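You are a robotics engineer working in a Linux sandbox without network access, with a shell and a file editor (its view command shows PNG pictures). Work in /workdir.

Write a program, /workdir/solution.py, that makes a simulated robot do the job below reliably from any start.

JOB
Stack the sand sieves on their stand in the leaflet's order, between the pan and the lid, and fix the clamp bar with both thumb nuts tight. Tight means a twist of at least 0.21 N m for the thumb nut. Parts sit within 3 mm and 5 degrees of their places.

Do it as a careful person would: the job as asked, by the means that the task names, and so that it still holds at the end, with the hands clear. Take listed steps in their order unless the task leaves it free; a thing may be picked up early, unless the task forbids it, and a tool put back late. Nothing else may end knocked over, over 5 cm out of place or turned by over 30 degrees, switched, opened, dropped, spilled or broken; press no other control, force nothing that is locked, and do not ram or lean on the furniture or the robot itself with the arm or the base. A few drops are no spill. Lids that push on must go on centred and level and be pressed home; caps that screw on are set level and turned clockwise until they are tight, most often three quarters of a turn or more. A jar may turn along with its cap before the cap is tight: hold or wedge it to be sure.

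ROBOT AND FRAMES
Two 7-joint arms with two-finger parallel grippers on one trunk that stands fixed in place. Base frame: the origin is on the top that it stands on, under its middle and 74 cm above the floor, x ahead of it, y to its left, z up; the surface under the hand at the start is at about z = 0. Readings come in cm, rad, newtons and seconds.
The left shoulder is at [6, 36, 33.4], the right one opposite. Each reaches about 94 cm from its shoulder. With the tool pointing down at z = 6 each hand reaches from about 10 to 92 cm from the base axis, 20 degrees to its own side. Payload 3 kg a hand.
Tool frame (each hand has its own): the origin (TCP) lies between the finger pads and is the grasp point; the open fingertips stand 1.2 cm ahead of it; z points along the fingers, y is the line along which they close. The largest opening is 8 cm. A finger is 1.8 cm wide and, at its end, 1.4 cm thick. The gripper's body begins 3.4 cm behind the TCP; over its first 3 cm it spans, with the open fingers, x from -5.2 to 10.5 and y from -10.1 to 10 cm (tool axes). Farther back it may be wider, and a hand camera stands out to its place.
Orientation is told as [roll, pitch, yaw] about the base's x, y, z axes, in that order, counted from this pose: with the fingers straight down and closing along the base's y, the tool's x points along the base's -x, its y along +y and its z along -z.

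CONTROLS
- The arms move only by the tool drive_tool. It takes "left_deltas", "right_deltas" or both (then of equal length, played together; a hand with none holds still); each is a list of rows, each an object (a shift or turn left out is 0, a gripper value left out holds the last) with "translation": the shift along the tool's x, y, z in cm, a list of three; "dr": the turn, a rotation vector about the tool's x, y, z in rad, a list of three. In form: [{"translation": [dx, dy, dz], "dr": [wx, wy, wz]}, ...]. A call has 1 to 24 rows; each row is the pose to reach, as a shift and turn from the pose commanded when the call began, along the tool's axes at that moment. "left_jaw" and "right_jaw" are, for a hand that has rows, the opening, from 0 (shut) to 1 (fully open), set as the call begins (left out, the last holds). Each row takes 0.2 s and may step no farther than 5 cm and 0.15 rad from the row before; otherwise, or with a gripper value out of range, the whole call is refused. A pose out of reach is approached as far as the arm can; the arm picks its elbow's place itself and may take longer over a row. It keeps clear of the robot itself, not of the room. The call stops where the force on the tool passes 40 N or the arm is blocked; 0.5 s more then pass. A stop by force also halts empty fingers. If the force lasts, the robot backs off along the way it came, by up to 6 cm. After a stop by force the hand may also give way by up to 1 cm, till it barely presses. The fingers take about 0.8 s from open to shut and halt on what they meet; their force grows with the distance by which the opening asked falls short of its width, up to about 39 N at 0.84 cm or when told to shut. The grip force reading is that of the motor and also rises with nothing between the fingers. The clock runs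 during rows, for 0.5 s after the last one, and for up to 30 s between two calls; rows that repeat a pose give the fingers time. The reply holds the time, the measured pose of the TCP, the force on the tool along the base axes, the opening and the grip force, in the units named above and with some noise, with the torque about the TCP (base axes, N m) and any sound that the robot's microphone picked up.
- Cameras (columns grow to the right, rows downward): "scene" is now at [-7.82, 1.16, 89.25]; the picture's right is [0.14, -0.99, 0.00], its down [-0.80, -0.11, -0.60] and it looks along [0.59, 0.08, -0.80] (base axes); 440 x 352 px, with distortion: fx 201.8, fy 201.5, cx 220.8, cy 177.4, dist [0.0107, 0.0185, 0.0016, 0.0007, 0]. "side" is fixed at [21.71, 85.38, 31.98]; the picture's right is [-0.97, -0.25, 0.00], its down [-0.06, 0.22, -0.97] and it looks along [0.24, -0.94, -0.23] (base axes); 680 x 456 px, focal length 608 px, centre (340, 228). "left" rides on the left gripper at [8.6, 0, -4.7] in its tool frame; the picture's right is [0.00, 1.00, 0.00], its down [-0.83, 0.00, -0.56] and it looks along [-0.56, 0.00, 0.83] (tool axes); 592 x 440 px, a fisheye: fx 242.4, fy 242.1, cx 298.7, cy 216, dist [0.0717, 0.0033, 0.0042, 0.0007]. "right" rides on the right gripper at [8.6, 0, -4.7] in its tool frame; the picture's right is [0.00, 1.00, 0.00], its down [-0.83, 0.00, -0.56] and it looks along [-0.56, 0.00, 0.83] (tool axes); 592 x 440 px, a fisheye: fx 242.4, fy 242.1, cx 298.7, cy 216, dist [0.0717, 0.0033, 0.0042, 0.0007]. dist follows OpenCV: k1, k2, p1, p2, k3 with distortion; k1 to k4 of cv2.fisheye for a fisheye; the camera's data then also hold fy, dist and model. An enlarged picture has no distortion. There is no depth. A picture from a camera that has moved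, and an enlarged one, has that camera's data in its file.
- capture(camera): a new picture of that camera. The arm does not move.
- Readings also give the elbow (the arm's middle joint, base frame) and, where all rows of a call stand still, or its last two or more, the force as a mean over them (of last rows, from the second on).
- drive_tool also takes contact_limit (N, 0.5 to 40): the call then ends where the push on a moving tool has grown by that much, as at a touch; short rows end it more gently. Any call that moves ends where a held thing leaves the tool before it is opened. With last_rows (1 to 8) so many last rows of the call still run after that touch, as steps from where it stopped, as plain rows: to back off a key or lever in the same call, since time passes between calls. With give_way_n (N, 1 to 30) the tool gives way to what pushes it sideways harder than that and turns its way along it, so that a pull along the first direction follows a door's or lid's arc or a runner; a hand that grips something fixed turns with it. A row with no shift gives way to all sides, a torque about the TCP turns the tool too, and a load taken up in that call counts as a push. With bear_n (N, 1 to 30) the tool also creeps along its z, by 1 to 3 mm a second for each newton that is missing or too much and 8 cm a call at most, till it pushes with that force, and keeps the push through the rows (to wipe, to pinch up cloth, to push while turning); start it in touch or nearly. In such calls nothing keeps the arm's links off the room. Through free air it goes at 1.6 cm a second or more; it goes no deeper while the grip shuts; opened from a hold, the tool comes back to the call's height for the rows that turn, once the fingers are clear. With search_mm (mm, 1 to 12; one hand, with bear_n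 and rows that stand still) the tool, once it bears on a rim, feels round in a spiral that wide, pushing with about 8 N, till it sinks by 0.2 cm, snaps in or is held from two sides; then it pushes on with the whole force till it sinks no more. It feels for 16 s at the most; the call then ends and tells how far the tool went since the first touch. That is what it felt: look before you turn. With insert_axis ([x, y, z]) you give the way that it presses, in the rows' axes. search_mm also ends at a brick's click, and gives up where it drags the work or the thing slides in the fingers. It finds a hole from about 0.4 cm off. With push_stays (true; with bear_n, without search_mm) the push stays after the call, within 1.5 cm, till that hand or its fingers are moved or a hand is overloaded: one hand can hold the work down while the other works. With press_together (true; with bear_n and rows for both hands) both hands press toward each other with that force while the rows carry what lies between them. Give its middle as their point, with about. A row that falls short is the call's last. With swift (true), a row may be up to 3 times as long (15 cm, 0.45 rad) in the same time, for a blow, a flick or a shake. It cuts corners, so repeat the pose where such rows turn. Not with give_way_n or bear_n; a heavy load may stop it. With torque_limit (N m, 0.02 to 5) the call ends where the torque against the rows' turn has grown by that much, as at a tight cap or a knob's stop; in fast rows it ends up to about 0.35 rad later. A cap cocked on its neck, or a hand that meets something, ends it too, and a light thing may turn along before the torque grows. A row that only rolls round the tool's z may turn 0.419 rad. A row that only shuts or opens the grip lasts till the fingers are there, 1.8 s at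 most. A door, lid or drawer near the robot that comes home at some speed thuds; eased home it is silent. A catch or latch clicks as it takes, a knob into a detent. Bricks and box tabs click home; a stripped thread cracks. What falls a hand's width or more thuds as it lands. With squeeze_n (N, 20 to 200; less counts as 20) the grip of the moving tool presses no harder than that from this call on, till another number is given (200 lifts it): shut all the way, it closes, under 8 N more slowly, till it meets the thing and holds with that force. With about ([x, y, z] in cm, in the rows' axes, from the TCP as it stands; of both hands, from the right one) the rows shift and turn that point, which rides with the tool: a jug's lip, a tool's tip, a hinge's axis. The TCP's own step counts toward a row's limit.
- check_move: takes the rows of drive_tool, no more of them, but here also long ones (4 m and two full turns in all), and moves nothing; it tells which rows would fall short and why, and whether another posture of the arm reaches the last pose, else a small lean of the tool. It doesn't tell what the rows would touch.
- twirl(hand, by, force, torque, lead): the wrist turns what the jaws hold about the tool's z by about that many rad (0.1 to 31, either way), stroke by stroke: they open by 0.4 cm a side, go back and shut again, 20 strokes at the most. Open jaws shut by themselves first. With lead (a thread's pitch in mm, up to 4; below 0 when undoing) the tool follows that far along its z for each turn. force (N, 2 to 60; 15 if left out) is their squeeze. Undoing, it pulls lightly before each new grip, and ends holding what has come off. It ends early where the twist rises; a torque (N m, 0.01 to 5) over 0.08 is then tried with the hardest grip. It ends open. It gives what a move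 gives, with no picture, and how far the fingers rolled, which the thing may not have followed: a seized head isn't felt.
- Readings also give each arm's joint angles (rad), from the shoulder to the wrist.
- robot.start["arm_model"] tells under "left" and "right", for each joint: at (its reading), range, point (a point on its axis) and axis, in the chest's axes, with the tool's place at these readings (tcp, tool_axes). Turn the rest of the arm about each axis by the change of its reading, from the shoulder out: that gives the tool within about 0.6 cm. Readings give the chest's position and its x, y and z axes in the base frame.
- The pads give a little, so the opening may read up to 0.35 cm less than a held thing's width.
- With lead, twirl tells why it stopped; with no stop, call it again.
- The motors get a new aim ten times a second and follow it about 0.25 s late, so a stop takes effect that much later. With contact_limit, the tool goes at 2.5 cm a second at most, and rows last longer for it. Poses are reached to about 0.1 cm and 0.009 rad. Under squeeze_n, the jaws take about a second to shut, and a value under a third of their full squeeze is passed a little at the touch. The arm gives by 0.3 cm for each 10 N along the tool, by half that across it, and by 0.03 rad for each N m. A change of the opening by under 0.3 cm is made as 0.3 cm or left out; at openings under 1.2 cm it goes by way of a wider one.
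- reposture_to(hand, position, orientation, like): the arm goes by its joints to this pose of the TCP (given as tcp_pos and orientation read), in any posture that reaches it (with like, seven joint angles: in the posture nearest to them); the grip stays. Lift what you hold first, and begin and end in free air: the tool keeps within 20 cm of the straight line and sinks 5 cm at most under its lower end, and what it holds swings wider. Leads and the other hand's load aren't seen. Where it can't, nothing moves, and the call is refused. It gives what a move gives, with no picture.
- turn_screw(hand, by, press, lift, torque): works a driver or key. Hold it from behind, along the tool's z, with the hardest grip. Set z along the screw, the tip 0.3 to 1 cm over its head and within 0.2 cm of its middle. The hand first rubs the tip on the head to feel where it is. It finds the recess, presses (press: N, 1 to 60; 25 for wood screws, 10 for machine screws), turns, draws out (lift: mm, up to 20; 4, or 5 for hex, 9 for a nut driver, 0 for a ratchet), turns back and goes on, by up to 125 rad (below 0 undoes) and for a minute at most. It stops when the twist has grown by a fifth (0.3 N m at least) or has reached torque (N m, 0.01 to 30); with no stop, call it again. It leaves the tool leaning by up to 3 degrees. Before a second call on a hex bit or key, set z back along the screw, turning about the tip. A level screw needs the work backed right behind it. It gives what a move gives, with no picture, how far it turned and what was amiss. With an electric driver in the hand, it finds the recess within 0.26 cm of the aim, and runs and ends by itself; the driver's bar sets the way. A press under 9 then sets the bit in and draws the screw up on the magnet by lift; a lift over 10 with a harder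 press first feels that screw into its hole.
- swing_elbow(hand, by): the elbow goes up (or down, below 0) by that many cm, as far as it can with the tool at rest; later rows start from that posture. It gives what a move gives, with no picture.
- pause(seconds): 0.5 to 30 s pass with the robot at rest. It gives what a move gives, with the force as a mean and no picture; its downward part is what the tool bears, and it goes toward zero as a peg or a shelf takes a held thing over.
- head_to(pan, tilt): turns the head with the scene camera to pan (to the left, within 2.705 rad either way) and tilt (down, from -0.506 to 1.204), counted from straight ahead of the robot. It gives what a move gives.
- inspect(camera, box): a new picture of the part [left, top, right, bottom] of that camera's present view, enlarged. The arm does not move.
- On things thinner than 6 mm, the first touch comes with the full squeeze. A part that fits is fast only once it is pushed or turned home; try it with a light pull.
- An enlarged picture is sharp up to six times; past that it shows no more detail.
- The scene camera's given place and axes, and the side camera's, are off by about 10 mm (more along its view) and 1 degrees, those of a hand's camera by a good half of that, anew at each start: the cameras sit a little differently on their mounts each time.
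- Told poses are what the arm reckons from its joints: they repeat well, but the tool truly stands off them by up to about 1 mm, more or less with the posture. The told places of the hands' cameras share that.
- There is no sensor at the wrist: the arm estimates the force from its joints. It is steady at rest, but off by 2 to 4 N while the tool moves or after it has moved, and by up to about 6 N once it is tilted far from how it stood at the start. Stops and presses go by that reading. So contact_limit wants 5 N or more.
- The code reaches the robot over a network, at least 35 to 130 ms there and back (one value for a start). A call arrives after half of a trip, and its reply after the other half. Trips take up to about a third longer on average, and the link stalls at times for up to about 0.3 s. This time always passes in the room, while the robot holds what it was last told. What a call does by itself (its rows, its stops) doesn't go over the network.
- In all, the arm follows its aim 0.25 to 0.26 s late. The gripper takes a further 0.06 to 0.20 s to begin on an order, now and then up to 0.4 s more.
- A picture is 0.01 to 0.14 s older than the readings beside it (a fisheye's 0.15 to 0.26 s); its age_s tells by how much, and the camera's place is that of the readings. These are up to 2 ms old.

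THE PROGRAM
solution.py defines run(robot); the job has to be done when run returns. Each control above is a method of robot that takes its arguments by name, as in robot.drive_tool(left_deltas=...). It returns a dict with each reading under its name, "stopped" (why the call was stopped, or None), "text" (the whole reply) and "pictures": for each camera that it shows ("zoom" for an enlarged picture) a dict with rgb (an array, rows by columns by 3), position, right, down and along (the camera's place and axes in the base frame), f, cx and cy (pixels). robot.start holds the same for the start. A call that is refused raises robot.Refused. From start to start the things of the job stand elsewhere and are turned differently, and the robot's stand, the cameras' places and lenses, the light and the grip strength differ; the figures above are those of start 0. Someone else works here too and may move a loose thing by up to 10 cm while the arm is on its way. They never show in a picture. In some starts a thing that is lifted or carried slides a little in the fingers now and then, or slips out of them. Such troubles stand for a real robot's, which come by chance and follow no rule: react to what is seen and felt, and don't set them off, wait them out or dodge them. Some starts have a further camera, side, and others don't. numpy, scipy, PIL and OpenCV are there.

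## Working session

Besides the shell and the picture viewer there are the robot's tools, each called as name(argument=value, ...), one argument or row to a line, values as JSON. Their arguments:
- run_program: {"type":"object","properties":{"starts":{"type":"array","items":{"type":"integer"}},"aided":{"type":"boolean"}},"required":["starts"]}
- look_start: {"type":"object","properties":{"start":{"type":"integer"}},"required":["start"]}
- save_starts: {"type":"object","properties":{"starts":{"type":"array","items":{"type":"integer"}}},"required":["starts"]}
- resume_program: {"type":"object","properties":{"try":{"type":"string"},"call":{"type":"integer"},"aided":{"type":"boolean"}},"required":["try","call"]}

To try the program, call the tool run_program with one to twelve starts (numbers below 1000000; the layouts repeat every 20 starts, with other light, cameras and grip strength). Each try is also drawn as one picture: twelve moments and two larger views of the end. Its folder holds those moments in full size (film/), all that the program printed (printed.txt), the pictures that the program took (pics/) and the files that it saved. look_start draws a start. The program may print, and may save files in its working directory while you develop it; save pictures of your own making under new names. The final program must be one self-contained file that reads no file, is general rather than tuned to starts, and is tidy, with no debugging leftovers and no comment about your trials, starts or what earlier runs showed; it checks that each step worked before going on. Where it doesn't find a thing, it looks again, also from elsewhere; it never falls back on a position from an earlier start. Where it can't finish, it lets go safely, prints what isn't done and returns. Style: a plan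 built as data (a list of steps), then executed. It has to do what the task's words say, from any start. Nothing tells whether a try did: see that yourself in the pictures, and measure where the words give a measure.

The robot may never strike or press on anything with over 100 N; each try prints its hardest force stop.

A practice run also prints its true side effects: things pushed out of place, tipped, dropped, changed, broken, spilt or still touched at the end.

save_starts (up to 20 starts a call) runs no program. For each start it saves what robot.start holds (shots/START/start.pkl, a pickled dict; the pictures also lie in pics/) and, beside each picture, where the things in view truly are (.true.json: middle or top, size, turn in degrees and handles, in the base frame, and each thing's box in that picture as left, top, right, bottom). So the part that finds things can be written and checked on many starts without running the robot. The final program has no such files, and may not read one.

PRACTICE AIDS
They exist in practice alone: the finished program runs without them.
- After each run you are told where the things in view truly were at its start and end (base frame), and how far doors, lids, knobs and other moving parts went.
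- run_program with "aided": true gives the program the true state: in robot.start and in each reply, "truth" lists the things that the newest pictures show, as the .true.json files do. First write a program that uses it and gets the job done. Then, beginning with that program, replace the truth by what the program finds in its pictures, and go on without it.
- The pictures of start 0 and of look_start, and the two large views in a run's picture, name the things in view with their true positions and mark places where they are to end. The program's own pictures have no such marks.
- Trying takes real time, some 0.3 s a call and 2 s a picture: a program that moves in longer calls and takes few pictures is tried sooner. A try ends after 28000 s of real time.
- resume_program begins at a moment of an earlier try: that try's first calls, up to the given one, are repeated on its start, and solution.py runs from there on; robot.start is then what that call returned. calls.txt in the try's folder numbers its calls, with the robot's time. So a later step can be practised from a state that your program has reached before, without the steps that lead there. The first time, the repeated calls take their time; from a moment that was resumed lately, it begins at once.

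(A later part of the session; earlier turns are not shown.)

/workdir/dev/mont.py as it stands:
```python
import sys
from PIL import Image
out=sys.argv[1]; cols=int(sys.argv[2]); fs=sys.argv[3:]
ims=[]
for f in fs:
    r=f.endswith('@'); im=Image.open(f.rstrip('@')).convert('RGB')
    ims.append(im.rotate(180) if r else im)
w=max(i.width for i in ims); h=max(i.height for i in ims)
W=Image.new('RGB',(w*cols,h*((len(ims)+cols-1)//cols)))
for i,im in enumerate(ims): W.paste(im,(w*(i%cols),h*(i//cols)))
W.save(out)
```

```bash
cd /workdir && sed -n 1,300p src/f_job.py
```

```text
# ---------------------------------------------------------------- the job

TRAVEL_FLOOR = 3.8
WALL_MARGIN = 2.5               # a wall may stand at any edge of the table
HOVER = 24.0
JAW_ROOM = 1.8
PASSING_ANGLES = np.radians([-28.5, 28.5, 151.5, 208.5])    # off the line of the rods, at which a hand fits between them
CALIBRATION_VIEWS = [(-100, 0, 0, 24), (-10, 12, 0, 30), (0, -2, 12, 27), (10, 0, 0, 33), (90, 0, 0, 24), (180, 0, 0, 24)]
LOOKOUTS = [(37, 28, 180), (36, 22, 0), (38, 4, 180), (40, 45, 180), (46, 30, 90)]
SEATED, SEATED_TILT = 0.2, np.radians(4.5)
PLAY = 0.05                     # of a part in the rim below it
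LEAD_IN = 0.42                  # how far a nut sinks onto its stud before the thread begins
STARTING_ROLL = 2.0
TORQUES = (0.35, 0.28, 0.24)    # N m; the next one is asked for where the pads slip on a seated nut


class Job:
    def __init__(self, robot):
        self.robot = robot
        self.left, self.right = self.arms = [Arm(robot, side) for side in ("left", "right")]
        left, right = (View(robot.start["pictures"][arm.side]) for arm in self.arms)
        self.room = Room(right=WALL_MARGIN - table_reach(right, bearing(-np.pi / 2), 50),
                         left=table_reach(left, bearing(np.pi / 2), 50) - WALL_MARGIN,
                         front=min(table_reach(view, bearing(0), 62) for view in (left, right)) - WALL_MARGIN)
        self.parkings = {arm: self.plan_parking(arm) for arm in self.arms}
        self.random = np.random.default_rng(0)
        self.wanted = [PAN, *SIEVES.values(), LID, BAR, NUT, NUT]   # the first is the one in work
        self.stack = []
        self.loose = []
        self.stud_sides = (1, -1)
        self.way_home = None                                        # down to where the part in work has lain

    # ---- getting about

    def other(self, arm):
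        return self.right if arm is self.left else self.left

    def busy_arm(self):
        return min(self.right, self.left, key=lambda arm: (arm.held is None, arm.parked))

    def plan_parking(self, arm):
        place = downward((36, np.clip(46 * arm.sign, self.room.right + 17, self.room.left - 17), 50), np.pi)
        return plan_posture(arm.chain, self.room, arm.joints, [place])[0], place

    def plan_way(self, arm, way, load=None):
        """The posture in which to begin a way, and its cost, with the other arm parked."""
        other = self.other(arm)
        room = replace(self.room, other_arm=other.chain.spheres(self.parkings[other][0]))
        return plan_posture(arm.chain, room, arm.joints, way, arm.load() if load is None else load)

    def back_out(self, arm):
        while arm.way_out:
            arm.glide(arm.way_out[-1], None)
            arm.way_out.pop()

    def swing_to(self, arm, joints, target):
        self.back_out(arm)
        other = self.other(arm)
        room = replace(self.room, other_arm=other.chain.spheres(other.joints, other.load()))
        for _ in range(3):
            route = plan_route(arm.chain, room, arm.joints, joints, arm.load(), self.random)
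            if route:
                with suppress(NoRoute):
                    for via in route[:-1]:
                        arm.swing(via)
                    return arm.swing(joints, target)
        raise NoRoute(f"the {arm.side} arm found no clear route to {target[:3, 3].round(1)}")

    def park(self, arm):
        if not arm.parked:
            self.swing_to(arm, *self.parkings[arm])
            arm.parked = True

    def travel(self, arm, joints, target):
        self.park(self.other(arm))
        self.swing_to(arm, joints, target)

    def visit(self, arm, target):
        """Takes the hand to a pose in free air; tells whether it got there."""
        joints, cost = self.plan_way(arm, [target])
        try:
            if np.isfinite(cost):
                self.travel(arm, joints, target)
        except NoRoute:
            return False
        return np.isfinite(cost)

    def clear_hands(self):
        for arm in self.arms:
            self.back_out(arm)
            if arm.aim[2, 3] < self.room.floor + 8:
                arm.glide(at_height(arm.aim, self.room.floor + 8), None)
        for arm in self.arms:
            self.park(arm)

    # ---- finding things

    def stack_top(self):
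        return STAND_TOP + sum(kind.rise for kind in self.stack)

    def nut_seat(self, number):
        return self.room.stand @ pose([self.stud_sides[number] * ROD_OFFSET, 0, self.stack_top() + NUT.rise])

    def seat(self):
        """Where the part in work is to sit."""
        if self.wanted[0] is NUT:
            return self.nut_seat(2 - self.wanted.count(NUT))
        return at_height(self.room.stand, self.stack_top() + self.wanted[0].rise)

    def search_stand(self):
        arm, known, stack_top = self.busy_arm(), self.room.stand, self.stack and self.stack_top()
        places = [] if known is None else [known @ downward((0, 3 * side, 30), side * np.pi / 2) for side in (-1, 1)]
        places += [downward((x, y * arm.sign, 33), np.radians(heading)) for x, y, heading in
                   [(38, 4, 180), (36, 0, 0), *LOOKOUTS]]
        for place in places:
            if self.visit(arm, place):
                stand, agreement = find_stand(arm.look(), carry(place, [-3, 0, 0]), 24, stack_top)
                if agreement > 0.4:
                    stand, agreement = find_stand(arm.look(carry(stand, 2 * UP), 9), stand[:2, 3], 3, stack_top)
                if agreement > 0.6:
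                    yaw = yaw_of(stand) if known is None else yaw_of(known) + wrap(yaw_of(stand) - yaw_of(known), np.pi)
                    self.room.stand, self.room.floor = level([*stand[:2, 3], 0], yaw), TRAVEL_FLOOR
                    return
        raise Trouble("the stand is nowhere to be seen")

    def sight_stand(self, arm):
        """Views of the stand's foot and studs by the camera as told, in the form that calibrate takes."""
        view = arm.look(carry(self.room.stand, 2 * UP), 7.5).remount(np.zeros(6))
        stand, agreement = find_stand(view, self.room.stand[:2, 3], 3)
        seen = [(view, STAND_EDGES, stand)]
        for side in (-1, 1) if agreement > 0.6 else ():
            guess = carry(stand, [side * ROD_OFFSET, 0, STUD_TOP])
            view = arm.look(guess, 1.5).remount(np.zeros(6))
            stud = find_stud(view, guess)
            if stud is not None:
                seen.append((view, STUD_EDGES + [side * ROD_OFFSET, 0, STUD_TOP, 0, 0, 0, 0, 0], shifted(stand, stud - guess)))
        return seen if agreement > 0.6 else None

    def calibrate_camera(self, side):
        """Finds how a hand's camera sits, from views of the stand all round and from aside."""
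        arm = getattr(self, side)
        middle = self.room.stand[:3, 3]
        inward = np.arctan2(*(arm.chain.shoulder - middle)[1::-1])
        places = [downward(middle + turn(UP * inward) @ [nearer, -aside * arm.sign, z], inward + np.radians(heading) * arm.sign)
                  for heading, nearer, aside, z in CALIBRATION_VIEWS]
        sightings = [seen for seen in (self.sight_stand(arm) for place in places if self.visit(arm, place)) if seen]
        mount, stand, agreement = calibrate(sightings) if len(sightings) >= 4 else (None, None, 0)
        if agreement < 0.6:
            raise Trouble(f"the {arm.side} camera's views of the stand do not agree")
        arm.mount, self.room.stand = mount, at_height(stand, 0)
        self.stud_sides = (1, -1) if carry(np.linalg.inv(stand), self.right.chain.shoulder)[0] > 0 else (-1, 1)

    def study_leaflet(self):
        arm = self.right
        for y in (-6, -22, 10):
            facing = downward((40, y, 36), np.pi) @ pose(axes=turn([0, -0.6, 0]))
            if self.visit(arm, facing):
                leaflet, score = find_leaflet(arm.look())
                drawings = on_leaflet(leaflet, *np.transpose(LEAFLET_SIEVE_CELLS))
                order = read_leaflet(arm.look(drawings, 4), leaflet) if score > 0.25 else None
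                if order:
                    self.room.leaflet, self.wanted[1:1 + len(order)] = leaflet, [SIEVES[colour] for colour in order]
                    return
        raise Trouble("the leaflet could not be read")

    def may_lie_at(self, place):
        behind, aside, _ = carry(np.linalg.inv(self.room.leaflet), place[:3, 3])
        return apart(place, self.room.stand) > 4 and (behind < 0 or abs(aside) > LEAFLET_HALF)

    def look_closely(self, arm, part, margin=1.5):
        """Measures a part anew; tells whether it still lies about where it was."""
        view = arm.look(part.outline(), part.kind.radius + margin)
        place = find_part(view, part.kind, part.pose, margin, [*arm.posts(), *rod_posts(self.room.stand)])
        if place is not None:
            if part.kind in SIEVES.values():
                heading, seen = label_heading(view, place)
                if seen or not part.label_seen:
                    place, part.label_seen = place @ level((0, 0, 0), heading - np.pi / 2 - yaw_of(place)), seen
                else:
                    place = place @ level((0, 0, 0), yaw_of(part.pose) - yaw_of(place))
            part.pose = place
        return place is not None

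    def missing(self):
        return [kind for kind in dict.fromkeys(self.wanted)
                if sum(part.kind is kind for part in self.loose) < self.wanted.count(kind)]

    def survey(self, arm):
        """Notes the missing parts that the camera shows from where it is."""
        whole = arm.look()
        middle = carry(arm.tool, [-3, 0, 0])[:2]
        for kind in self.missing():
            for guess in candidates(whole, kind, middle, min(26, arm.tool[2, 3] + 6), kind.lying_top, 8):
                part = Part(kind, guess)
                if (kind in self.missing() and self.may_lie_at(guess) and looks_like(whole, kind, guess, 0.15)
                        and self.look_closely(arm, part)
                        and all(apart(part.pose, other.pose) > kind.radius for other in self.loose if other.kind is kind)):
                    self.loose.append(part)

    def search_part(self, kind):
        """Looks for a part from one place after another, beginning on the side where its board lies."""
        first = self.left if kind in SIEVES.values() else self.right
        for (x, y, heading), arm in product(LOOKOUTS, (first, self.other(first))):
            if self.visit(arm, downward((x, y * arm.sign, 28), np.radians(heading) * arm.sign)):
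                self.survey(arm)
                if any(part.kind is kind for part in self.loose):
                    return
        raise Trouble(f"the {kind.name} is nowhere to be seen")

    # ---- picking up

    def on_stand(self, place):
        return apart(place, self.room.stand) < ROD_OFFSET + 1 and place[2, 3] > STAND_TOP + 2

    def ways_to_seat(self, seat, kind):
        """The tool's ways down to where a part is to sit."""
        angles = {BAR: (0, np.pi), NUT: np.radians(np.arange(0, 360, 30))}.get(kind, PASSING_ANGLES)
        ends = [downward(seat[:3, 3] - UP * kind.grip_depth, yaw_of(seat) + angle) for angle in angles]
        rolls = np.linspace(0, STARTING_ROLL, 4) if kind is NUT else [0]
        return [[at_height(end, HOVER), *[end @ level((0, 0, 0), roll) for roll in rolls]] for end in ends]

    def ways_to_grasp(self, arm, part):
        """Ways down to a loose part with room for the fingers, each with a cost."""
        kind, yaw = part.kind, yaw_of(part.pose)
        if self.on_stand(part.pose):
            seat = level(part.pose[:3, 3], yaw if kind is BAR else yaw_of(self.room.stand))
            yield from ((way[:2], 0) for way in self.ways_to_seat(seat, kind))
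            return
        if kind is BAR:
            headings = [(yaw, 0), (yaw + np.pi, 0)]
        else:
            labelled = kind in SIEVES.values()
            headings = [(heading, 1.5 * labelled) for heading in np.radians(np.arange(0, 360, 20))]
            headings += [(yaw + angle, 0) for angle in PASSING_ANGLES if labelled]
        outward = (part.pose[:3, 3] - arm.chain.shoulder) * [1, 1, 0]
        for heading, cost in headings:
            grasp = downward(part.pose[:3, 3] - UP * kind.grip_depth, heading)
            fingers = carry(grasp, [[0, side * (kind.grip_width + JAW_ROOM + 1.6) / 2, 0] for side in (-1, 1)])
            room = min([np.linalg.norm((other.outline()[:, None] - fingers)[..., :2], axis=2).min() - other.kind.radius
                        for other in self.loose if other is not part] + [3])
            if room < 1.2:
                continue
            cost += 0.2 * (3 - room)
            if np.linalg.norm(outward) < 21.5:
                gate = shifted(at_height(grasp, 7.7), 22.5 * unit(outward) - outward)
                yield [gate, at_height(grasp, 6.3), grasp], cost
            else:
                yield [at_height(grasp, 10.5), grasp], cost
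                yield [at_height(grasp, 7.7), grasp], cost + 0.2

    def plan_grasp(self, kind):
        """The arm, part, posture and way that serve best to fetch a part of this kind for its seat."""
        options = []
        for arm in self.arms:
            seating = min(self.plan_way(arm, way, kind.spheres())[1] for way in self.ways_to_seat(self.seat(), kind))
            for part in [part for part in self.loose if part.kind is kind and np.isfinite(seating)]:
                stretch = max(0, np.linalg.norm((part.pose[:3, 3] - arm.chain.shoulder)[:2]) - 45) / 20
                for way, cost in self.ways_to_grasp(arm, part):
                    joints, effort = self.plan_way(arm, way, kind.spheres())
                    options.append((seating + stretch + cost + effort, arm, part, joints, way))
        best = min(options, key=lambda option: option[0], default=[np.inf])
        if not np.isfinite(best[0]):
            raise Trouble(f"no hand can take the {kind.name} from where it lies to its place")
        return best[1:]

    def follow(self, arm, joints, way):
        """Takes the hand along a way, up to its last pose but one."""
        self.travel(arm, joints, way[0])
        for before, above in zip(way, way[1:-1]):
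            arm.way_out.append(before)
            arm.glide(above, None)

    def reach_over(self, kind):
        """Brings a hand over a part of this kind and gives the arm, the part and the pose of the grasp."""
        for _ in range(6):
            if not any(part.kind is kind for part in self.loose):
                self.search_part(kind)
            arm, part, joints, way = self.plan_grasp(kind)
            self.follow(arm, joints, way)
            arm.set_jaws(kind.grip_width + JAW_ROOM, 1)
            planned = part.pose
            if not self.look_closely(arm, part):
                self.loose.clear()
                continue
            twist = 0 if self.on_stand(planned) and kind is not BAR else wrap(yaw_of(part.pose) - yaw_of(planned), np.pi)
            grasp = downward(part.pose[:3, 3] - UP * kind.grip_depth, yaw_of(way[-1]) + twist)
            if kind is BAR:
                grasp = nudged(grasp, np.r_[0, 0, 0, np.cross(UP, part.pose[:3, 2])])
            if apart(part.pose, planned) < 1.0 and abs(twist) < 0.2 and arm.can_drive(grasp):
                if not self.on_stand(planned):
                    self.way_home = [*way[:-1], grasp]
                return arm, part, grasp
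        raise Trouble(f"no hand got over the {kind.name}")

    def pick_up(self, kind):
        arm, part, grasp = self.reach_over(kind)
        above = at_height(grasp, arm.aim[2, 3])
        arm.glide(above, None)
        arm.way_out.append(above)
        arm.glide(grasp)
```

```bash
cd /workdir && sed -n 300,600p src/f_job.py; cat src/g_plan.py
```

```text
        arm.glide(grasp)
        if not self.look_closely(arm, part, 0.8) or apart(part.pose, grasp) > 0.7:
            raise Trouble(f"the {kind.name} is not between the fingers")
        arm.glide(shifted(arm.aim, (part.pose - arm.tool)[:3, 3] - UP * kind.grip_depth))
        arm.set_jaws(0, 5)
        if not arm.grips(kind):
            shut_to = arm.opening
            arm.set_jaws(kind.grip_width + JAW_ROOM)
            raise Trouble(f"the fingers shut to {shut_to} cm on the {kind.name}")
        inside = np.linalg.inv(arm.tool) @ part.pose
        yaw = yaw_of(FINGERS_DOWN @ inside[:3, :3])
        yaw -= wrap(yaw, np.pi) if kind is BAR else 0
        self.loose.remove(part)
        arm.held, part.in_hand = part, pose(inside[:3, 3] * [1, 0, 1], FINGERS_DOWN @ turn(UP * yaw))
        self.back_out(arm)
        return arm

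    def let_go(self, arm):
        """Opens the fingers, lifts them off the part and notes where it lies."""
        part, arm.held = arm.held, None
        part.pose = arm.tool @ part.in_hand
        arm.set_jaws(part.kind.grip_width + 1.2)
        arm.glide(shifted(arm.aim, UP * min(5, arm.way_out[-1][2, 3] - arm.aim[2, 3])))
        if not self.look_closely(arm, part, 1.0):
            raise Trouble(f"the {part.kind.name} is not seen where it was set down")
        self.loose.append(part)

    def put_back(self, arm):
        """Sets the held part down where it was picked up."""
        self.back_out(arm)
        way = self.way_home
        joints, cost = self.plan_way(arm, way)
        if not np.isfinite(cost):
            raise Trouble(f"the {arm.held.kind.name} can't be taken back")
        self.follow(arm, joints, way)
        arm.way_out.append(arm.aim)
        home = shifted(way[-1], UP * arm.held.kind.grip_depth)
        arm.glide(self.aligned(arm, home, self.misfit(arm, home)[2], yaw_of(arm.tool @ arm.held.in_hand)), None)
        arm.drive(shifted(arm.aim, -UP * (self.misfit(arm, home)[2] + 0.3)), step=0.4, contact_limit=7)
        self.let_go(arm)

    # ---- setting down on the stand

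    def look_at_held(self, arm, view=None):
        """Measures how the part sits in the fingers."""
        part = arm.held
        part.pose = arm.tool @ part.in_hand
        view = view or arm.look(part.outline(), part.kind.radius + 0.8)
        place = find_held(view, part.kind, arm.tool, part.in_hand, arm.posts()) if arm.grips(part.kind) else None
        if place is None:
            raise Trouble(f"the {part.kind.name} is not seen in the fingers")
        part.pose, part.in_hand = place, np.linalg.inv(arm.tool) @ place

    def look_at_stand(self, arm):
        guess = self.room.stand
        view = arm.look(carry(guess, 2 * UP), 7.5)
        stack = [(*guess[:2, 3], PAN.radius + 0.1, 0, self.stack_top())] if self.stack else []
        stand, agreement = fit_stand(view, guess, stack, 0, WIDE_REACHES)
        if agreement < 0.55:
            raise Trouble("the stand is not where it was")
        self.room.stand = stand

    def look_at_studs(self, arm, sides):
        """Measures the stand anew by these studs, from either side of the held part, which would hide them."""
        over, guesses = arm.aim, carry(self.room.stand, [[side * ROD_OFFSET, 0, STUD_TOP] for side in sides])
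        sightings = [[] for _ in sides]
        for aside in (over @ pose([0, y, 0]) for y in (-6.5, 6.5)):
            if arm.can_drive(aside):
                arm.glide(aside, None)
                for guess, seen in zip(guesses, sightings):
                    view = arm.look(guess, 1.5)
                    stud = find_stud(view, guess)
                    seen += [] if stud is None else [(view.camera[:3, 3], stud)]
        arm.glide(over, None)
        if not all(sightings):
            raise Trouble("a stud is not where it was")
        studs = np.array([crossing(seen, STUD_TOP) for seen in sightings])
        twist = angle_about(UP, guesses[1] - guesses[0], studs[1] - studs[0]) if len(sides) > 1 else 0
        self.room.stand = nudged(self.room.stand, [*(studs - guesses).mean(0)[:2], 0, 0, 0, twist])

    def hover(self, arm, seat, kind):
        """Brings the hand over a seat, with a sieve's labels facing as the leaflet shows them where it can."""
        options = []
        for way in self.ways_to_seat(seat, kind):
            joints, cost = self.plan_way(arm, way)
            if np.isfinite(cost):
                if kind is NUT:
                    cost += 3 * max(0, STARTING_ROLL + 0.3 - arm.chain.roll_room(joints))
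                elif arm.held.label_seen:
                    cost += 2 * abs(wrap(yaw_of(way[-1] @ arm.held.in_hand) - yaw_of(seat), np.pi))
                options.append((cost, joints, way[0]))
        if not options:
            raise Trouble(f"the {arm.side} hand can't get over the {kind.name}'s place")
        self.travel(arm, *min(options, key=lambda option: option[0])[1:])

    def misfit(self, arm, seat):
        """The held part's offset from its seat."""
        return (arm.tool @ arm.held.in_hand - seat)[:3, 3]

    def aligned(self, arm, seat, lift, yaw=None):
        """The aim that puts the held part level and so far over the seat, allowing for how the arm lags its aim."""
        place = arm.tool @ arm.held.in_hand
        twist = np.cross(place[:3, 2], UP)
        if arm.held.kind is BAR and yaw is None:
            twist += UP * wrap(yaw_of(seat) - yaw_of(place), np.pi)
        shift = seat[:3, 3] + UP * lift - turn(twist) @ (place - arm.tool)[:3, 3] - arm.tool[:3, 3]
        return nudged(arm.aim, np.r_[shift, twist])

    def check_grip(self, arm, view=None):
        """Looks at the held part, and takes it back if the hand would have to lean too far to set it level."""
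        self.look_at_held(arm, view)
        kind, swivel = arm.held.kind, tilt_of(arm.held.in_hand)
        depth = max(STUD_TOP - self.seat()[2, 3], 2.5)
        if swivel > (0.04 if kind is NUT else max(0.4 / depth, 0.035)):
            self.put_back(arm)
            raise Trouble(f"the {kind.name} swivelled in the fingers by {np.degrees(swivel):.0f} degrees")

    def bring(self):
        """Has a hand hold the part in work level over its seat."""
        kind = self.wanted[0]
        arm = self.busy_arm() if self.busy_arm().held else self.pick_up(kind)
        self.hover(arm, self.seat(), kind)
        if kind is BAR or kind is NUT:
            self.look_at_studs(arm, self.stud_sides if kind is BAR else [self.stud_sides[-self.wanted.count(NUT)]])
        else:
            self.look_at_stand(arm)
        self.check_grip(arm)
        arm.glide(self.aligned(arm, self.seat(), self.misfit(arm, self.seat())[2]), None)
        arm.way_out.append(arm.aim)
        return arm

    def sight_seat(self, arm):
        """Lowers the held part, and measures it and the rim that is to take it in one view."""
        seat, part = self.seat(), arm.held
        arm.glide(self.aligned(arm, seat, 4))
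        view = arm.look([seat[:3, 3] + 4 * UP, seat[:3, 3] - part.kind.rise * UP], 3.8)
        self.check_grip(arm, view)
        top = part.pose[2, 3]
        hidden = hiding([*arm.posts(), *rod_posts(self.room.stand), (*part.pose[:2, 3], 2.85, top - 2.8, top)])
        below, place = self.stack[-1] if self.stack else None, at_height(seat, self.stack_top() if self.stack else 0)
        for edges, reaches in ((below.edges if below else RING, WIDE_REACHES), (below.fine_edges if below else RING, FINE_REACHES)):
            place, agreement = fit(view, edges, below.tint if below else GREY, place, np.array([0.3, 0.3, 0.02, 0, 0, 0]),
                                   reaches, hidden)
        offset = (place - seat)[:3, 3] * [1, 1, 0]
        say('  sight', part.in_hand[:3, 3], '%.1f' % np.degrees(tilt_of(part.in_hand)), offset[:2], '%.2f' % agreement)
        distance = np.linalg.norm(offset)
        return shifted(seat, offset * (1 - PLAY / distance)) if agreement > 0.5 and PLAY < distance < 0.6 else seat

    def lower_onto(self, arm, seat, lift):
        """Lines the held part up so far over the seat and lowers it, feeling for the way in if it is caught."""
        for more in (0.9, 0.5, 0.2, 0):
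            arm.glide(self.aligned(arm, seat, lift + more))
        say('  homed', self.misfit(arm, seat))
        arm.drive(shifted(arm.aim, -UP * (self.misfit(arm, seat)[2] + 0.4)), step=0.2, contact_limit=7)
        say('  touch', self.misfit(arm, seat), arm.force)
        if self.misfit(arm, seat)[2] > SEATED:
            arm.press(9, search_mm=4)
            say('  search', self.misfit(arm, seat), arm.force)
        if self.misfit(arm, seat)[2] > SEATED or not arm.grips(arm.held.kind):
            raise Trouble(f"the {arm.held.kind.name} did not go down onto its seat")

    def lies_at(self, seat, within):
        return next((part for part in self.loose
                     if part.kind is self.wanted[0] and np.linalg.norm((part.pose - seat)[:3, 3]) < within), None)

    def stack_next(self):
        """Sets the next part on the stack, unless it sits there already."""
        def seated():
            part = self.lies_at(self.seat(), 1)
            if part: say('  after', part.kind.name, (part.pose - self.seat())[:3, 3], '%.1f' % np.degrees(tilt_of(part.pose)))
            return (part and apart(part.pose, self.seat()) < SEATED + 0.05 and tilt_of(part.pose) < SEATED_TILT
                    and abs((part.pose - self.seat())[2, 3]) < SEATED and part)

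        kind = self.wanted[0]
        if not seated():
            arm = self.bring()
            if kind is BAR:
                self.lower_onto(arm, self.seat(), 2.7)
            else:
                self.lower_onto(arm, self.sight_seat(arm), 0.85)
            if np.linalg.norm(self.misfit(arm, self.seat())[:2]) > 0.15:
                arm.drive(self.aligned(arm, self.seat(), self.misfit(arm, self.seat())[2]), step=0.1, contact_limit=8)
            self.let_go(arm)
        part = seated()
        if not part:
            raise Trouble(f"the {kind.name} does not sit square on the stand")
        self.loose.remove(part)
        self.stack.append(self.wanted.pop(0))

    # ---- the thumb nuts

    def start_nut(self):
        """Sets a nut on the next stud and turns it onto the thread."""
        arm = self.bring()
        self.lower_onto(arm, at_height(self.seat(), STUD_TOP + NUT.rise - LEAD_IN), LEAD_IN + 0.3)
        nut, arm.held = arm.held, None
        try:
            arm.press(6, STARTING_ROLL, about=[nut.in_hand[0, 3], 0, 0])
        finally:
            nut.pose = arm.tool @ nut.in_hand
            arm.set_jaws(NUT.grip_width + 1.3)
        return nut

    def centre_on_nut(self, arm, seat, guess):
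        """Puts the open fingers round the nut on a stud and gives its pose."""
        nut = Part(NUT, guess)
        if not self.look_closely(arm, nut, 1.2) or apart(nut.pose, seat) > 1.5:
            raise Trouble("no nut is seen on the stud")
        say('  nut', (nut.pose - seat)[:3, 3], (np.linalg.inv(arm.tool) @ nut.pose)[:3, 3], '%.1f' % np.degrees(tilt_of(nut.pose)))
        upright = downward(nut.pose[:3, 3], yaw_of(arm.aim))
        if arm.tool[2, 3] > nut.pose[2, 3] + 1:
            arm.glide(at_height(upright, arm.aim[2, 3]))
            arm.way_out.append(arm.aim)
            arm.glide(upright)
            return self.centre_on_nut(arm, seat, nut.pose)
        for _ in range(3):
            if np.linalg.norm((nut.pose - arm.tool)[:3, 3]) > 0.05:
                arm.glide(nudged(arm.aim, np.r_[(nut.pose - arm.tool)[:3, 3], np.cross(arm.tool[:3, 2], -UP)]))
        arm.way_out = [at_height(arm.aim, HOVER)]
        return nut.pose

    def tighten(self, number, nut=None):
        """Turns the nut on a stud until it lies on the bar and takes the torque."""
        seat, arm = self.nut_seat(number), self.busy_arm()
        if apart(arm.tool, seat) > 1.5 or not arm.way_out:
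            arm = min(self.arms, key=lambda arm: min(self.plan_way(arm, way)[1] for way in self.ways_to_seat(seat, NUT)))
            self.hover(arm, seat, NUT)
            arm.set_jaws(NUT.grip_width + 1.3, 1)
        guess, tight, torques = nut.pose if nut else seat, False, list(TORQUES)
        for _ in range(9):
            high = (self.centre_on_nut(arm, seat, guess) - seat)[2, 3]
            if tight and high < SEATED:
                return self.back_out(arm)
            tight = arm.twirl(2 * np.pi * max(high, 0) / THREAD_PITCH + 4, torques[0])
            say('  twirl', tight, '%.2f' % high, torques[0])
            guess = level(arm.tool[:3, 3])
            if high < SEATED and len(torques) > 1:
                torques.pop(0)
        raise Trouble("the nut does not come tight on the bar")

    def screw_on_next(self):
        nut = self.lies_at(self.seat(), 1.5)
        if nut:
            self.loose.remove(nut)
        self.tighten(2 - self.wanted.count(NUT), nut or self.start_nut())
        self.wanted.pop(0)

    # ---- troubles

    def recover(self):
        """Frees the hands after a trouble and looks anew at the stand, and on it for the part in work."""
        for arm in self.arms:
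            arm.wait(1.0)
            if arm.held and not arm.grips(arm.held.kind):
                arm.held = None
            self.back_out(arm)
        if self.room.stand is not None:
            self.loose.clear()
            self.search_stand()
            if self.wanted and not self.busy_arm().held:
                part = Part(self.wanted[0], shifted(self.seat(), 0.3 * UP))
                if self.look_closely(self.busy_arm(), part, 2.0):
                    self.loose.append(part)

    def give_up(self):
        for arm in self.arms:
            with suppress(Trouble, self.robot.Refused):
                if arm.held:
                    self.put_back(arm)
        with suppress(Trouble, self.robot.Refused):
            self.clear_hands()


# ---------------------------------------------------------------- the plan

ATTEMPTS = 5


@dataclass
class Step:
    goal: str
    action: object
    arguments: tuple = ()


PLAN = [
    Step("get the hands out of the way", Job.clear_hands),
    Step("read the leaflet", Job.study_leaflet),
    Step("find the stand", Job.search_stand),
    Step("calibrate the left hand's camera", Job.calibrate_camera, ("left",)),
    Step("calibrate the right hand's camera", Job.calibrate_camera, ("right",)),
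    Step("set the pan on the stand", Job.stack_next),
    *[Step(f"stack the leaflet's sieve no. {number + 1}", Job.stack_next) for number in range(len(SIEVES))],
    Step("put on the lid", Job.stack_next),
    Step("lay the clamp bar over the studs", Job.stack_next),
    Step("screw on the first thumb nut", Job.screw_on_next),
    Step("see where the stand is now", Job.search_stand),
    Step("screw on the second thumb nut", Job.screw_on_next),
    Step("make sure that the first thumb nut is still tight", Job.tighten, (0,)),
    Step("take the hands clear", Job.clear_hands),
]


def carry_out(job, step):
    """Does a step, with a fresh look after each trouble; tells whether it worked."""
    for attempt in range(ATTEMPTS):
        try:
            if attempt:
                job.recover()
            step.action(job, *step.arguments)
            return True
        except (Trouble, job.robot.Refused) as trouble:
            print(f"Trouble in '{step.goal}': {trouble}")
    return False


def run(robot):
    job = Job(robot)
    for done, step in enumerate(PLAN):
        if not carry_out(job, step):
            job.give_up()
            print("Not done: " + "; ".join(step.goal for step in PLAN[done:]))
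            return
    print("The sieves are stacked and clamped.")
```

```bash
cd /workdir && ls dev runs && cat dev/logger.py dev/x1.py dev/util.py dev/t_case.py dev/t_set.py dev/t_res.py dev/mkset.py
```

```text
dev:
ba0.py
ba1.py
base.py
build.sh
fails.py
geo1.py
kin.py
logger.py
m.png
mkset.py
mont.py
mount_0L.npy
mount_0R.npy
mount_17L.npy
mount_17R.npy
mount_9L.npy
mount_9R.npy
p1.txt
p2.txt
res.pkl
set.pkl
src_old
t_body.py
t_cal.py
t_case.py
t_det.py
t_geo.py
t_held.py
t_hue.py
t_ik.py
t_lab.py
t_leaf.py
t_lid.py
t_nut.py
t_plan.py
t_reach.py
t_res.py
t_set.py
t_show.py
t_stud.py
t_sv.py
t_wall.py
t_wall2.py
t_wall3.py
t_wall4.py
tab.py
util.py
vis0.py
walls.png
walls2.png
walls3.png
x1.py
x2.py
x2s.py
x3.py
x4.py

runs:
002_start1
003_start0
004_start0
005_start13
006_start13
007_start13
008_start0
008_start17
008_start9
009_start0
009_start1
010_start0
010_start1
011_start1
012_start0
013_start0
014_start0
015_start0
016_start0
017_start0
018_start0
019_start0
020_start0
021_start0
022_start0
023_start0
024_start0
025_start0
026_start0
027_start0
028_start2
028_start3
029_start2
029_start3
030_start13
030_start3
030_start7
030_start9
031_start1
031_start13
031_start4
031_start5
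031_start7
031_start9
import time, pickle, json
np.set_printoptions(precision=2,suppress=True,linewidth=220)
T0=time.time()
LOG=open('log.txt','w')
_print=print
def log(*a): _print('%.0f'%(time.time()-T0),*a,file=LOG,flush=True)
def say(*a): print('%.0f'%(time.time()-T0),*a); log('SAY',*a)
class Logged:
    def __init__(s,r): s.r=r; s.start=r.start; s.Refused=r.Refused; s.n=0; s.last=None
    def __getattr__(s,name):
        f=getattr(s.r,name)
        def call(**k):
            s.n+=1
            short={a:(np.round(v[-1].get('translation',[0]),2).tolist(),np.round(v[-1].get('dr',[0]),3).tolist(),len(v)) if a.endswith('deltas') else np.round(v,2).tolist() if isinstance(v,(list,float)) else v for a,v in k.items()}
            try: rep=f(**k)
            except s.Refused as e:
                s.n-=1; log(s.n,name,short,'REFUSED',e); raise
            side=k.get('hand') or ('left' if 'left_deltas' in k else 'right' if 'right_deltas' in k else None)
            odd=[l for l in rep['text'].split('\n') if not l.startswith(('left_','right_','chest','head','time','left joints','right joints'))]
            if 'truth' in rep: s.truth=rep['truth']
            extra=''
            if side and side+'_tcp_pos' in rep: extra='t%.1f p%s o%s q%s F%s T%s w%s g%s'%(rep['time'],rep[side+'_tcp_pos'],rep[side+'_orientation'],np.array(rep[side+'_joint angles']),rep[side+'_force'],rep[side+'_ft_torque'],rep[side+'_opening'],rep[side+'_grip_force'])
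            log(s.n,name,short,'->',extra,odd if name not in('inspect','capture') else '')
            return rep
        return call
def truth_of(j,name):
    t=getattr(j.robot,'truth',None) or j.robot.start.get('truth') or []
    t=t['things'] if isinstance(t,dict) else t
    return [(x['centre'],x['yaw'],x.get('tilt')) for x in t if name in x['name']]
def snap(j,tag):
    d=dict(room=(j.room.floor,j.room.stand,j.room.leaflet),wanted=[k.name for k in j.wanted],sides=j.stud_sides,home=j.way_home,
           loose=[(p.kind.name,p.pose,p.label_seen) for p in j.loose],stack=[k.name for k in j.stack],
           arms=[(a.mount,a.aim,a.parked,a.way_out,a.held and (a.held.kind.name,a.held.pose,a.held.label_seen,a.held.in_hand)) for a in j.arms],
           start={k:v for k,v in j.robot.start.items() if k!='truth'},call=j.robot.n)
    d['start']['pictures']={k:dict(v,rgb=np.zeros_like(v['rgb'])) for k,v in d['start']['pictures'].items() if k in('left','right')}
    import gzip; pickle.dump(d,gzip.open(f'snap_{tag}.pkl.gz','wb')); log('SNAP',tag,'call',j.robot.n)
def restore(robot,path,call=None):
    import gzip; d=pickle.load(gzip.open(path)); now=robot.start; r=Logged(robot); r.start=d['start']; r.n=(call or d["call"])+1; j=Job(r)
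    K={k.name:k for k in j.wanted}
    j.room.floor,j.room.stand,j.room.leaflet=d['room']; j.wanted=[K[n] for n in d['wanted']]; j.stud_sides=d['sides']; j.way_home=d['home']
    j.loose=[Part(K[n],*a) for n,*a in d['loose']]; j.stack=[K[n] for n in d['stack']]
    rep=robot.pause(seconds=0.5)
    for a,(m,aim,pk,wo,h) in zip(j.arms,d['arms']):
        a.read(rep); a.mount,a.aim,a.parked,a.way_out=m,aim,pk,wo; a.held=h and Part(K[h[0]],*h[1:])
    return j
def print(*a):
    log('PRINT',*a); _print('%.0f'%(time.time()-T0),*a)
def say(*a): log('SAY',*a)
def go(j,first=0,last=99):
    for n,step in list(enumerate(PLAN))[first:last]:
        log('STEP',n,step.goal)
        if not carry_out(j,step):
            j.give_up(); print('Not done from',n,step.goal); return
        snap(j,str(n+1))
    print('done', j.robot.n)
def run(robot):
    go(Job(Logged(robot)))
import json,glob,time,pickle,sys
import numpy as np, cv2
np.set_printoptions(precision=2,suppress=True,linewidth=200)
def src(*names):
    g={}
    exec(compile(''.join(open(f).read() for f in sorted(glob.glob('/workdir/src/*.py'))),'all','exec'),g); return g
def load(path):
    d=json.load(open(path.replace('.png','.json'))); d['rgb']=cv2.imread(path)[:,:,::-1].copy(); return d
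def draw(v,pts,scale=1,im=None,col=(0,0,255)):
    if im is None: im=cv2.resize(np.clip(v.image,0,255).astype(np.uint8),None,fx=scale,fy=scale,interpolation=cv2.INTER_CUBIC)[:,:,::-1].copy()
    for p in v.project(pts):
        if np.all(abs(p)<5000): cv2.circle(im,tuple(int(x) for x in ((p*scale-0.5)*16)),12,col,-1,cv2.LINE_AA,4)
    return im
def sheet(ims,cols,path):
    h=max(i.shape[0] for i in ims); w=max(i.shape[1] for i in ims)
    W=np.zeros((h*((len(ims)+cols-1)//cols),w*cols,3),np.uint8)
    for k,i in enumerate(ims): W[h*(k//cols):h*(k//cols)+i.shape[0],w*(k%cols):w*(k%cols)+i.shape[1]]=i
    cv2.imwrite(path,W)
import gzip
def snapof(path): return pickle.load(gzip.open(path))
CAM_IN_TOOL=None
def tool_of(g,v,start,side):
    lens=g['View'](start['pictures'][side]); 
    from scipy.spatial.transform import Rotation
    t0=g['pose'](start[side+'_tcp_pos'],Rotation.from_euler('xyz',start[side+'_orientation']).as_matrix()@g['FINGERS_DOWN'])
    return lens,t0
def overlay(g,v,edges,place,tint,hidden=None,reach=0.08):
    im=(255*(np.clip(v.image,0,255)/255)**0.6).astype(np.uint8)[:,:,::-1].copy()
    tr=g['EdgeTrace'](v,edges,place,tint,reach,hidden)
    draw(v,g['carry'](place,edges[:,:3]),im=im,col=(255,255,255))
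    m=np.abs(tr.misses(place))
    for p,e in zip(tr.pixels,m): cv2.circle(im,tuple(int(x) for x in ((p-0.5)*16)),30,(0,255,0) if e<max(0.7,0.035*tr.scale) else (0,0,255),-1,cv2.LINE_AA,4)
    return im
from util import *
g=src(); globals().update(g)
cases=[('031_start13',251,0,SIEVES['yellow'],(38.1,30.6,3.5),7.3),('031_start13',551,1,LID,(22.7,-35.8,3.7),3.8),('031_start1',146,1,PAN,(24.2,-8.8,4.5),6.7),
('031_start1',271,0,SIEVES['yellow'],(34.3,25.9,3.5),7.3),('031_start7',129,1,PAN,(27,10.2,4.5),6.7),('031_start4',262,0,SIEVES['yellow'],(37.4,31,3.5),7.3)]
ims=[]
for run,n,arm,kind,c,w in cases:
    d=snapof(f'/workdir/runs/{run}/snap_5.pkl.gz'); mount=d['arms'][arm][0]
    v=View(load(f'/workdir/runs/{run}/pics/{n:03d}_zoom.png'),mount)
    guess=level(c)
    posts=rod_posts(d['room'][1])
    if kind is not PAN:
        y=v.told[:3,0]*[1,1,0]; y=unit(y)
        posts+=[(*(np.array(c)+s*(w/2+0.9)*y)[:2],1.2,c[2]-kind.grip_depth-1.2,c[2]+4) for s in(-1,1)]
    spread=np.array([0.5,0.5,0.5,0.04,0.04,0])
    p,a=fit(v,kind.edges,kind.tint,guess,spread,WIDE_REACHES,hiding_part(kind,guess,posts))
    p2,a2=fit(v,kind.fine_edges,kind.tint,guess,spread,WIDE_REACHES,hiding_part(kind,guess,posts))
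    r=find_part(v,kind,guess,0.8,posts)
    print(run,kind.name,'coarse',(p-guess)[:3,3],'%.2f'%a,looks_like(v,kind,p),'fine',(p2-guess)[:3,3],'%.2f'%a2,looks_like(v,kind,p2),'=>',None if r is None else (r-guess)[:3,3])
    ims.append(overlay(g,v,kind.edges,p,kind.tint,hiding_part(kind,guess,posts)))
sheet(ims,3,'/workdir/view/m.png')
from util import *
from multiprocessing import Pool
g=src(); globals().update(g); cv2.setNumThreads(1)
S=[o for o in pickle.load(open('set.pkl','rb')) if not o['whole']]
KINDS={'sieve pan':PAN,'sieve lid':LID,'clamp bar':BAR,'thumb nut':NUT,**{k.name:k for k in SIEVES.values()}}
def one(i):
    o=S[i]; v=View(load(o['pic']),o['mount']); res=[]
    c=v.camera[:3,3]; a=v.camera[:3,:3]@unit([*((v.size/2-v.centre)/v.focal),1])
    if a[2]>-0.2: return res
    p=c+a*(3-c[2])/a[2]; dist=np.linalg.norm(p-c); half=v.size[0]/2/v.focal[0]*dist
    if np.linalg.norm(p[:2]-o['stand'][:2,3])<5: return res
    for name,K in KINDS.items():
        if K in SIEVES.values() and not hue_shares(v.image[::8,::8],0.3)[K.colour]>0.01: continue
        guess=level([*(c+a*(K.lying_top-c[2])/a[2])[:2],K.lying_top])
        spread=np.array([0.5,0.5,0.5,0.04,0.04,0.05 if K is BAR else 0])
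        for q in candidates(v,K,guess[:2,3],2.0,K.lying_top,3):
            hid=hiding_part(K,q,o['posts'])
            p1,a1=fit(v,K.edges,K.tint,q,spread,WIDE_REACHES,hid)
            p2,a2=fit(v,K.fine_edges,K.tint,p1,spread,FINE_REACHES,hid)
            p3,a3=fit(v,K.fine_edges,K.tint,q,spread,WIDE_REACHES,hid)
            errs=[min([np.linalg.norm(x[:2,3]-t['centre'][:2]) for t in o['truth'] if t['name']==name]+[99]) for x in(p1,p2,p3)]
            res.append(dict(i=i,name=name,a=(a1,a2,a3),err=errs,dz=[x[2,3]-K.lying_top for x in(p1,p2,p3)],look=[looks_like(v,K,x) for x in(p1,p2,p3)],poses=(p1,p2,p3),dist=dist))
    return res
if __name__=='__main__':
    t=time.time()
    with Pool(2) as P: R=sum(P.map(one,range(len(S))),[])
    pickle.dump(R,open('res.pkl','wb')); print(len(S),len(R),time.time()-t)
from util import *
import collections
R=pickle.load(open('res.pkl','rb')); S=[o for o in pickle.load(open('set.pkl','rb')) if not o['whole']]
for name in sorted({r['name'] for r in R}):
    pos=collections.defaultdict(list); neg=[]
    for r in R:
        if r['name']!=name: continue
        for k in range(3):
            e=dict(k=k,a=r['a'][k],dz=r['dz'][k],look=r['look'][k],i=r['i'],err=r['err'][k])
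            if r['err'][k]<0.35 and abs(r['dz'][k])<0.5: pos[r['i']].append(e)
            elif r['err'][k]>1.0: neg.append(e)
    bc=np.array([max([e['a'] for e in v if e['k']==0]+[0]) for v in pos.values()]); bf=np.array([max([e['a'] for e in v if e['k']>0]+[0]) for v in pos.values()])
    lk=np.array([max(v,key=lambda e:e['a'])['look'] for v in pos.values()])
    print(name,len(pos),'coarse',np.sort(bc)[:8],'fine',np.sort(bf)[:10],'med',np.median(bc).round(2),np.median(bf).round(2),'look fails',(~lk).sum())
    for k in (0,1):
        n=sorted([e for e in neg if (e['k']>0)==k and e['look'] and abs(e['dz'])<1.2],key=lambda e:-e['a'])[:6]
        print('    neg',['coarse','fine'][k],[(round(e['a'],2),e['i'],round(e['err'],1),round(e['dz'],1)) for e in n])
# collect zoom pictures that look at boards, with the true parts still lying there
from util import *
import re,os
g=src(); globals().update(g)
ORDER=['sieve pan','blue sieve','green sieve','yellow sieve','purple sieve','red sieve','sieve lid','clamp bar','thumb nut','thumb nut']
out=[]
for run in sorted(glob.glob('/workdir/runs/03[01]_*'))+['/workdir/runs/029_start2']:
    if not os.path.exists(run+'/snap_5.pkl.gz'): continue
    s=int(run.split('start')[1]); T={}
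    for f in glob.glob(f'/workdir/shots/{s}/pics/*.true.json'):
        for t in json.load(open(f))['things']: T[(t['name'],tuple(t['centre']))]=t
    d=snapof(run+'/snap_5.pkl.gz')
    pics=sorted((p for p in glob.glob(run+'/pics/*.png') if not os.path.basename(p).startswith('000_')),key=lambda p:int(os.path.basename(p).split('_')[0]))
    k=-1; step=0; held=False; last={}; survey=False
    for l in open(run+'/log.txt'):
        m=re.match(r'\d+ STEP (\d+)',l)
        if m: step=int(m.group(1)); held=False
        if "_jaw': 0.0" in l: held=True
        m=re.search(r" p\[([^\]]*)\] o\[([^\]]*)\].* w([\d.]+)",l)
        if m:
            side='left' if 'left' in l.split('->')[0] else 'right'; survey=False
            last[side]=(pose(eval(m.group(1)),Rotation.from_euler('xyz',eval(m.group(2))).as_matrix()@FINGERS_DOWN),float(m.group(3)))
        if re.match(r'\d+ \d+ (inspect|capture) ',l) and 'REFUSED' not in l:
            k+=1; side='left' if 'left' in l else 'right'
            if 'capture' in l: survey=True
            if 5<=step<=15 and not held:
                tool,w=last[side]
                tips=carry(tool,[[0,sd*(w/2+0.9),1.2] for sd in(-1,1)])
                out.append(dict(pic=pics[k],mount=d['arms'][side=='right'][0],posts=[(x,y,1.2,z,z+5) for x,y,z in tips]+rod_posts(d['room'][1]),step=step,truth=list(T.values()),whole='capture' in l,survey=survey,tool=tool,stand=d['room'][1],leaflet=d['room'][2]))
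pickle.dump(out,open('set.pkl','wb')); print(len(out),sum(o['whole'] for o in out),sum(o['survey'] for o in out))
```

View /workdir/start0/pics/000_scene.png

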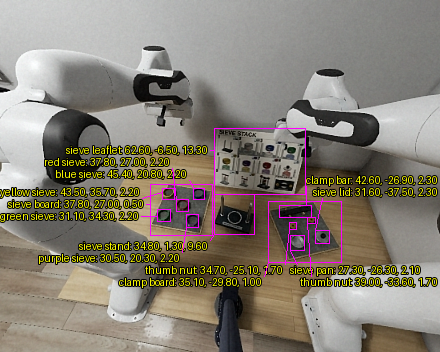

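```bash
cd /workdir && nproc && free -g | head -2 && cat dev/fails.py dev/t_held.py dev/t_stud.py dev/t_cal.py; ls runs/031_start1 | head -40; tail -30 runs/031_start1/printed.txt | cut -c1-250
```

```text
2
               total        used        free      shared  buff/cache   available
Mem:               3           0           3           0           0           3
import sys,re,glob,os,subprocess
out=[]
for run in sys.argv[2:]:
    L=open(run+'/log.txt').read().split('\n')
    pics=sorted(p for p in glob.glob(run+'/pics/*.png') if not os.path.basename(p).startswith('000_'))
    pics.sort(key=lambda p:int(os.path.basename(p).split('_')[0]))
    k=-1; seen=set()
    for l in L:
        if re.match(r'\d+ \d+ (inspect|capture) ',l) and 'REFUSED' not in l: k+=1
        if 'PRINT' in l and re.search(sys.argv[1],l) and l.split(' ',1)[1] not in seen:
            seen.add(l.split(' ',1)[1]); out.append(pics[k]); print(pics[k],l)
subprocess.run(['python3','/workdir/dev/mont.py','/workdir/view/m.png','3',*out])
sys=__import__('sys'); sys.path.insert(0,'dev')
from util import *
G=src(); globals().update(G)
S=snapof('runs/020_start0/snap_lid.pkl.gz')
import re
def tool_for(v,side):
    lens,t0=tool_of(G,None,S['start'],side); off=np.linalg.inv(t0)@lens.told
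    # vertical tool: heading from the zoom's right axis
    r=v.told[:3,0]; h=np.arctan2(r[1],r[0])+np.pi/2
    T=downward((0,0,0),h); return shifted(T,v.told[:3,3]-(T@off)[:3,3])
ims=[]
cases=[(18,n,k,'right') for n,k in((97,PAN),(104,PAN),(110,PAN))]+[(18,n,SIEVES[c],'left') for n,c in((132,'blue'),(139,'blue'),(175,'green'),(179,'green'),(208,'yellow'),(213,'yellow'),(243,'purple'),(252,'purple'))]+[(20,n,LID,'right') for n in(312,321,325)]+[(19,n,LID,'right') for n in(315,323)]
for run,n,k,side in cases:
    v=View(load(f'runs/0{run}_start0/pics/{n:03d}_zoom.png'),S['arms'][side=='right'][0]); tool=tool_for(v,side)
    g=level(tool[:3,3]+UP*(k.grip_depth-0.05*(k is not LID))); w=k.grip_width-0.12
    tips=carry(tool,[[0,s*(w/2+0.9),1.2] for s in(-1,1)]); posts=[(x,y,1.2,z,z+5) for x,y,z in tips]
    out=''
    for b,kr,kz in ((0.06,0.9,-0.03),(0.05,0.9,-0.03),(0.07,0.88,-0.02)):
        if k is LID: P=posts+[(*g[:2,3],0.85,g[2,3]-2,g[2,3]-0.5)]; E=np.vstack([drum(2.75,-1.8,-2.2,b),circle(kr,kz,count=48,bright=-1)])
        else: P=posts; E=np.vstack([drum(2.75,0,-2.4 if k is PAN else -2.0,b),circle(2.42,bright=-1)])
        p,a=fit([v],E,k.tint,g,np.array([.5,.1,.5,.003,.1,0]),(0.12,0.08,0.06,0.06),hiding(P),tool[:3,:3]); ih=np.linalg.inv(tool)@p
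        out+=f' | {a:.2f} {ih[:3,3]} {np.degrees(ih[:2,2])}'
    print(n,k.name[:4],out)
sys=__import__('sys'); sys.path.insert(0,'dev')
from util import *
G=src(); globals().update(G)
S=snapof('runs/021_start0/snap_bar.pkl.gz'); m=S['arms'][1][0]; stand=S['room'][1]
for f in ['021_start0/pics/%d_zoom'%n for n in (355,356,360,361,375,320)]+['021_start0/pics/354_right','022_start0/pics/395_zoom']:
    v=View(load(f'runs/{f}.png'),m)
    for side in (-1,1):
        g=carry(stand,[6*side,0,19.2])
        if not v.shows(v.project(g),20): continue
        t=time.time(); steps=np.arange(-5,6)*0.15
        fits=[fit(v,STUD_EDGES,GREY,level(g+[x,y,0]),np.array([.3,.3,0,0,0,0]),FINE_REACHES) for x,y in product(steps,steps)]
        out=[]
        for p,a in sorted(fits,key=lambda m:-m[1]):
            if all(apart(p,q)>0.06 for q,_ in out): out.append((p,a))
        def flat(p):
            c=v.colours(carry(p,np.vstack([circle(r,count=16)[:,:3] for r in(0.08,0.16,0.23)]))).mean(1); return c.std(),c.mean()
        print(f[-9:],side,'%.1fs'%(time.time()-t),' | '.join('%s a%.2f s%.1f m%.0f'%((p[:2,3]-g[:2]),a,*flat(p)) for p,a in out[:4]))
sys=__import__('sys'); sys.path.insert(0,'dev')
from util import *
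globals().update(src())
for s in (0,9,17):
    T=json.load(open(f'shots/{s}/pics/000_scene.true.json'))['things']; b=[t for t in T if t['name']=='sieve stand'][0]
    Z=sorted(glob.glob(f'runs/008_start{s}/pics/*_zoom.png'))
    for side,F in (('L',Z[5:9]),('R',Z[14:18])):
        t=time.time()
        V=[View(load(f)) for f in F]
        S=[find_stand(v,b['centre'][:2],4) for v in V]
        m,st,a=calibrate(V,[x[0] for x in S])
        print(s,side,np.array([x[1] for x in S]),m[:3],np.degrees(m[3:]),st[:3,3],b['centre'],np.degrees(yaw_of(st)),b['yaw'],a,time.time()-t)
    m=np.load(f'dev/mount_{s}R.npy'); b=[t for t in T if t['name']=='clamp bar'][0]
    for f in sorted(glob.glob(f'runs/008_start{s}/pics/*_right.png'))[1:6]:
        v=View(load(f),m); t=time.time()
        c=spot(v,BAR.edges,BAR.tint,(35,-28),22,2.9,np.radians(np.arange(0,180,2)),4,0.15)
        print('  bar',[(round(float(a),2),round(float(np.linalg.norm(p[:2,3]-b['centre'][:2])),1)) for a,p in c],'%.1f'%(time.time()-t))
calls.txt
film
film.png
log.txt
pics
printed.txt
snap_1.pkl.gz
snap_10.pkl.gz
snap_11.pkl.gz
snap_2.pkl.gz
snap_3.pkl.gz
snap_4.pkl.gz
snap_5.pkl.gz
snap_6.pkl.gz
snap_7.pkl.gz
snap_8.pkl.gz
snap_9.pkl.gz
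solution.py
232 Trouble in 'set the pan on the stand': the pan is not seen where it was set down
416 Trouble in 'stack the leaflet's sieve no. 3': the yellow sieve is not between the fingers
467 Trouble in 'stack the leaflet's sieve no. 3': the yellow sieve is not between the fingers
714 Trouble in 'put on the lid': the right hand stopped at [ 24.4 -46.5   7.2]: stopped in row 2 (right hand): the arm was blocked (arm near the robot's body); the commanded pose is now the measured one
744 Trouble in 'put on the lid': the right hand stopped at [ 22.2 -45.    6.3]: stopped in row 1 (right hand): the arm was blocked (arm near the robot's body); the commanded pose is now the measured one
772 Trouble in 'put on the lid': the right hand stopped at [ 24.4 -46.4   7.2]: stopped in row 2 (right hand): the arm was blocked (arm near the robot's body); the commanded pose is now the measured one
801 Trouble in 'put on the lid': the right hand stopped at [ 23.9 -46.2   7. ]: stopped in row 2 (right hand): the arm was blocked (arm near the robot's body); the commanded pose is now the measured one
829 Trouble in 'put on the lid': the right hand stopped at [ 23.9 -46.2   7. ]: stopped in row 2 (right hand): the arm was blocked (arm near the robot's body); the commanded pose is now the measured one
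834 Not done from 11 put on the lid
```

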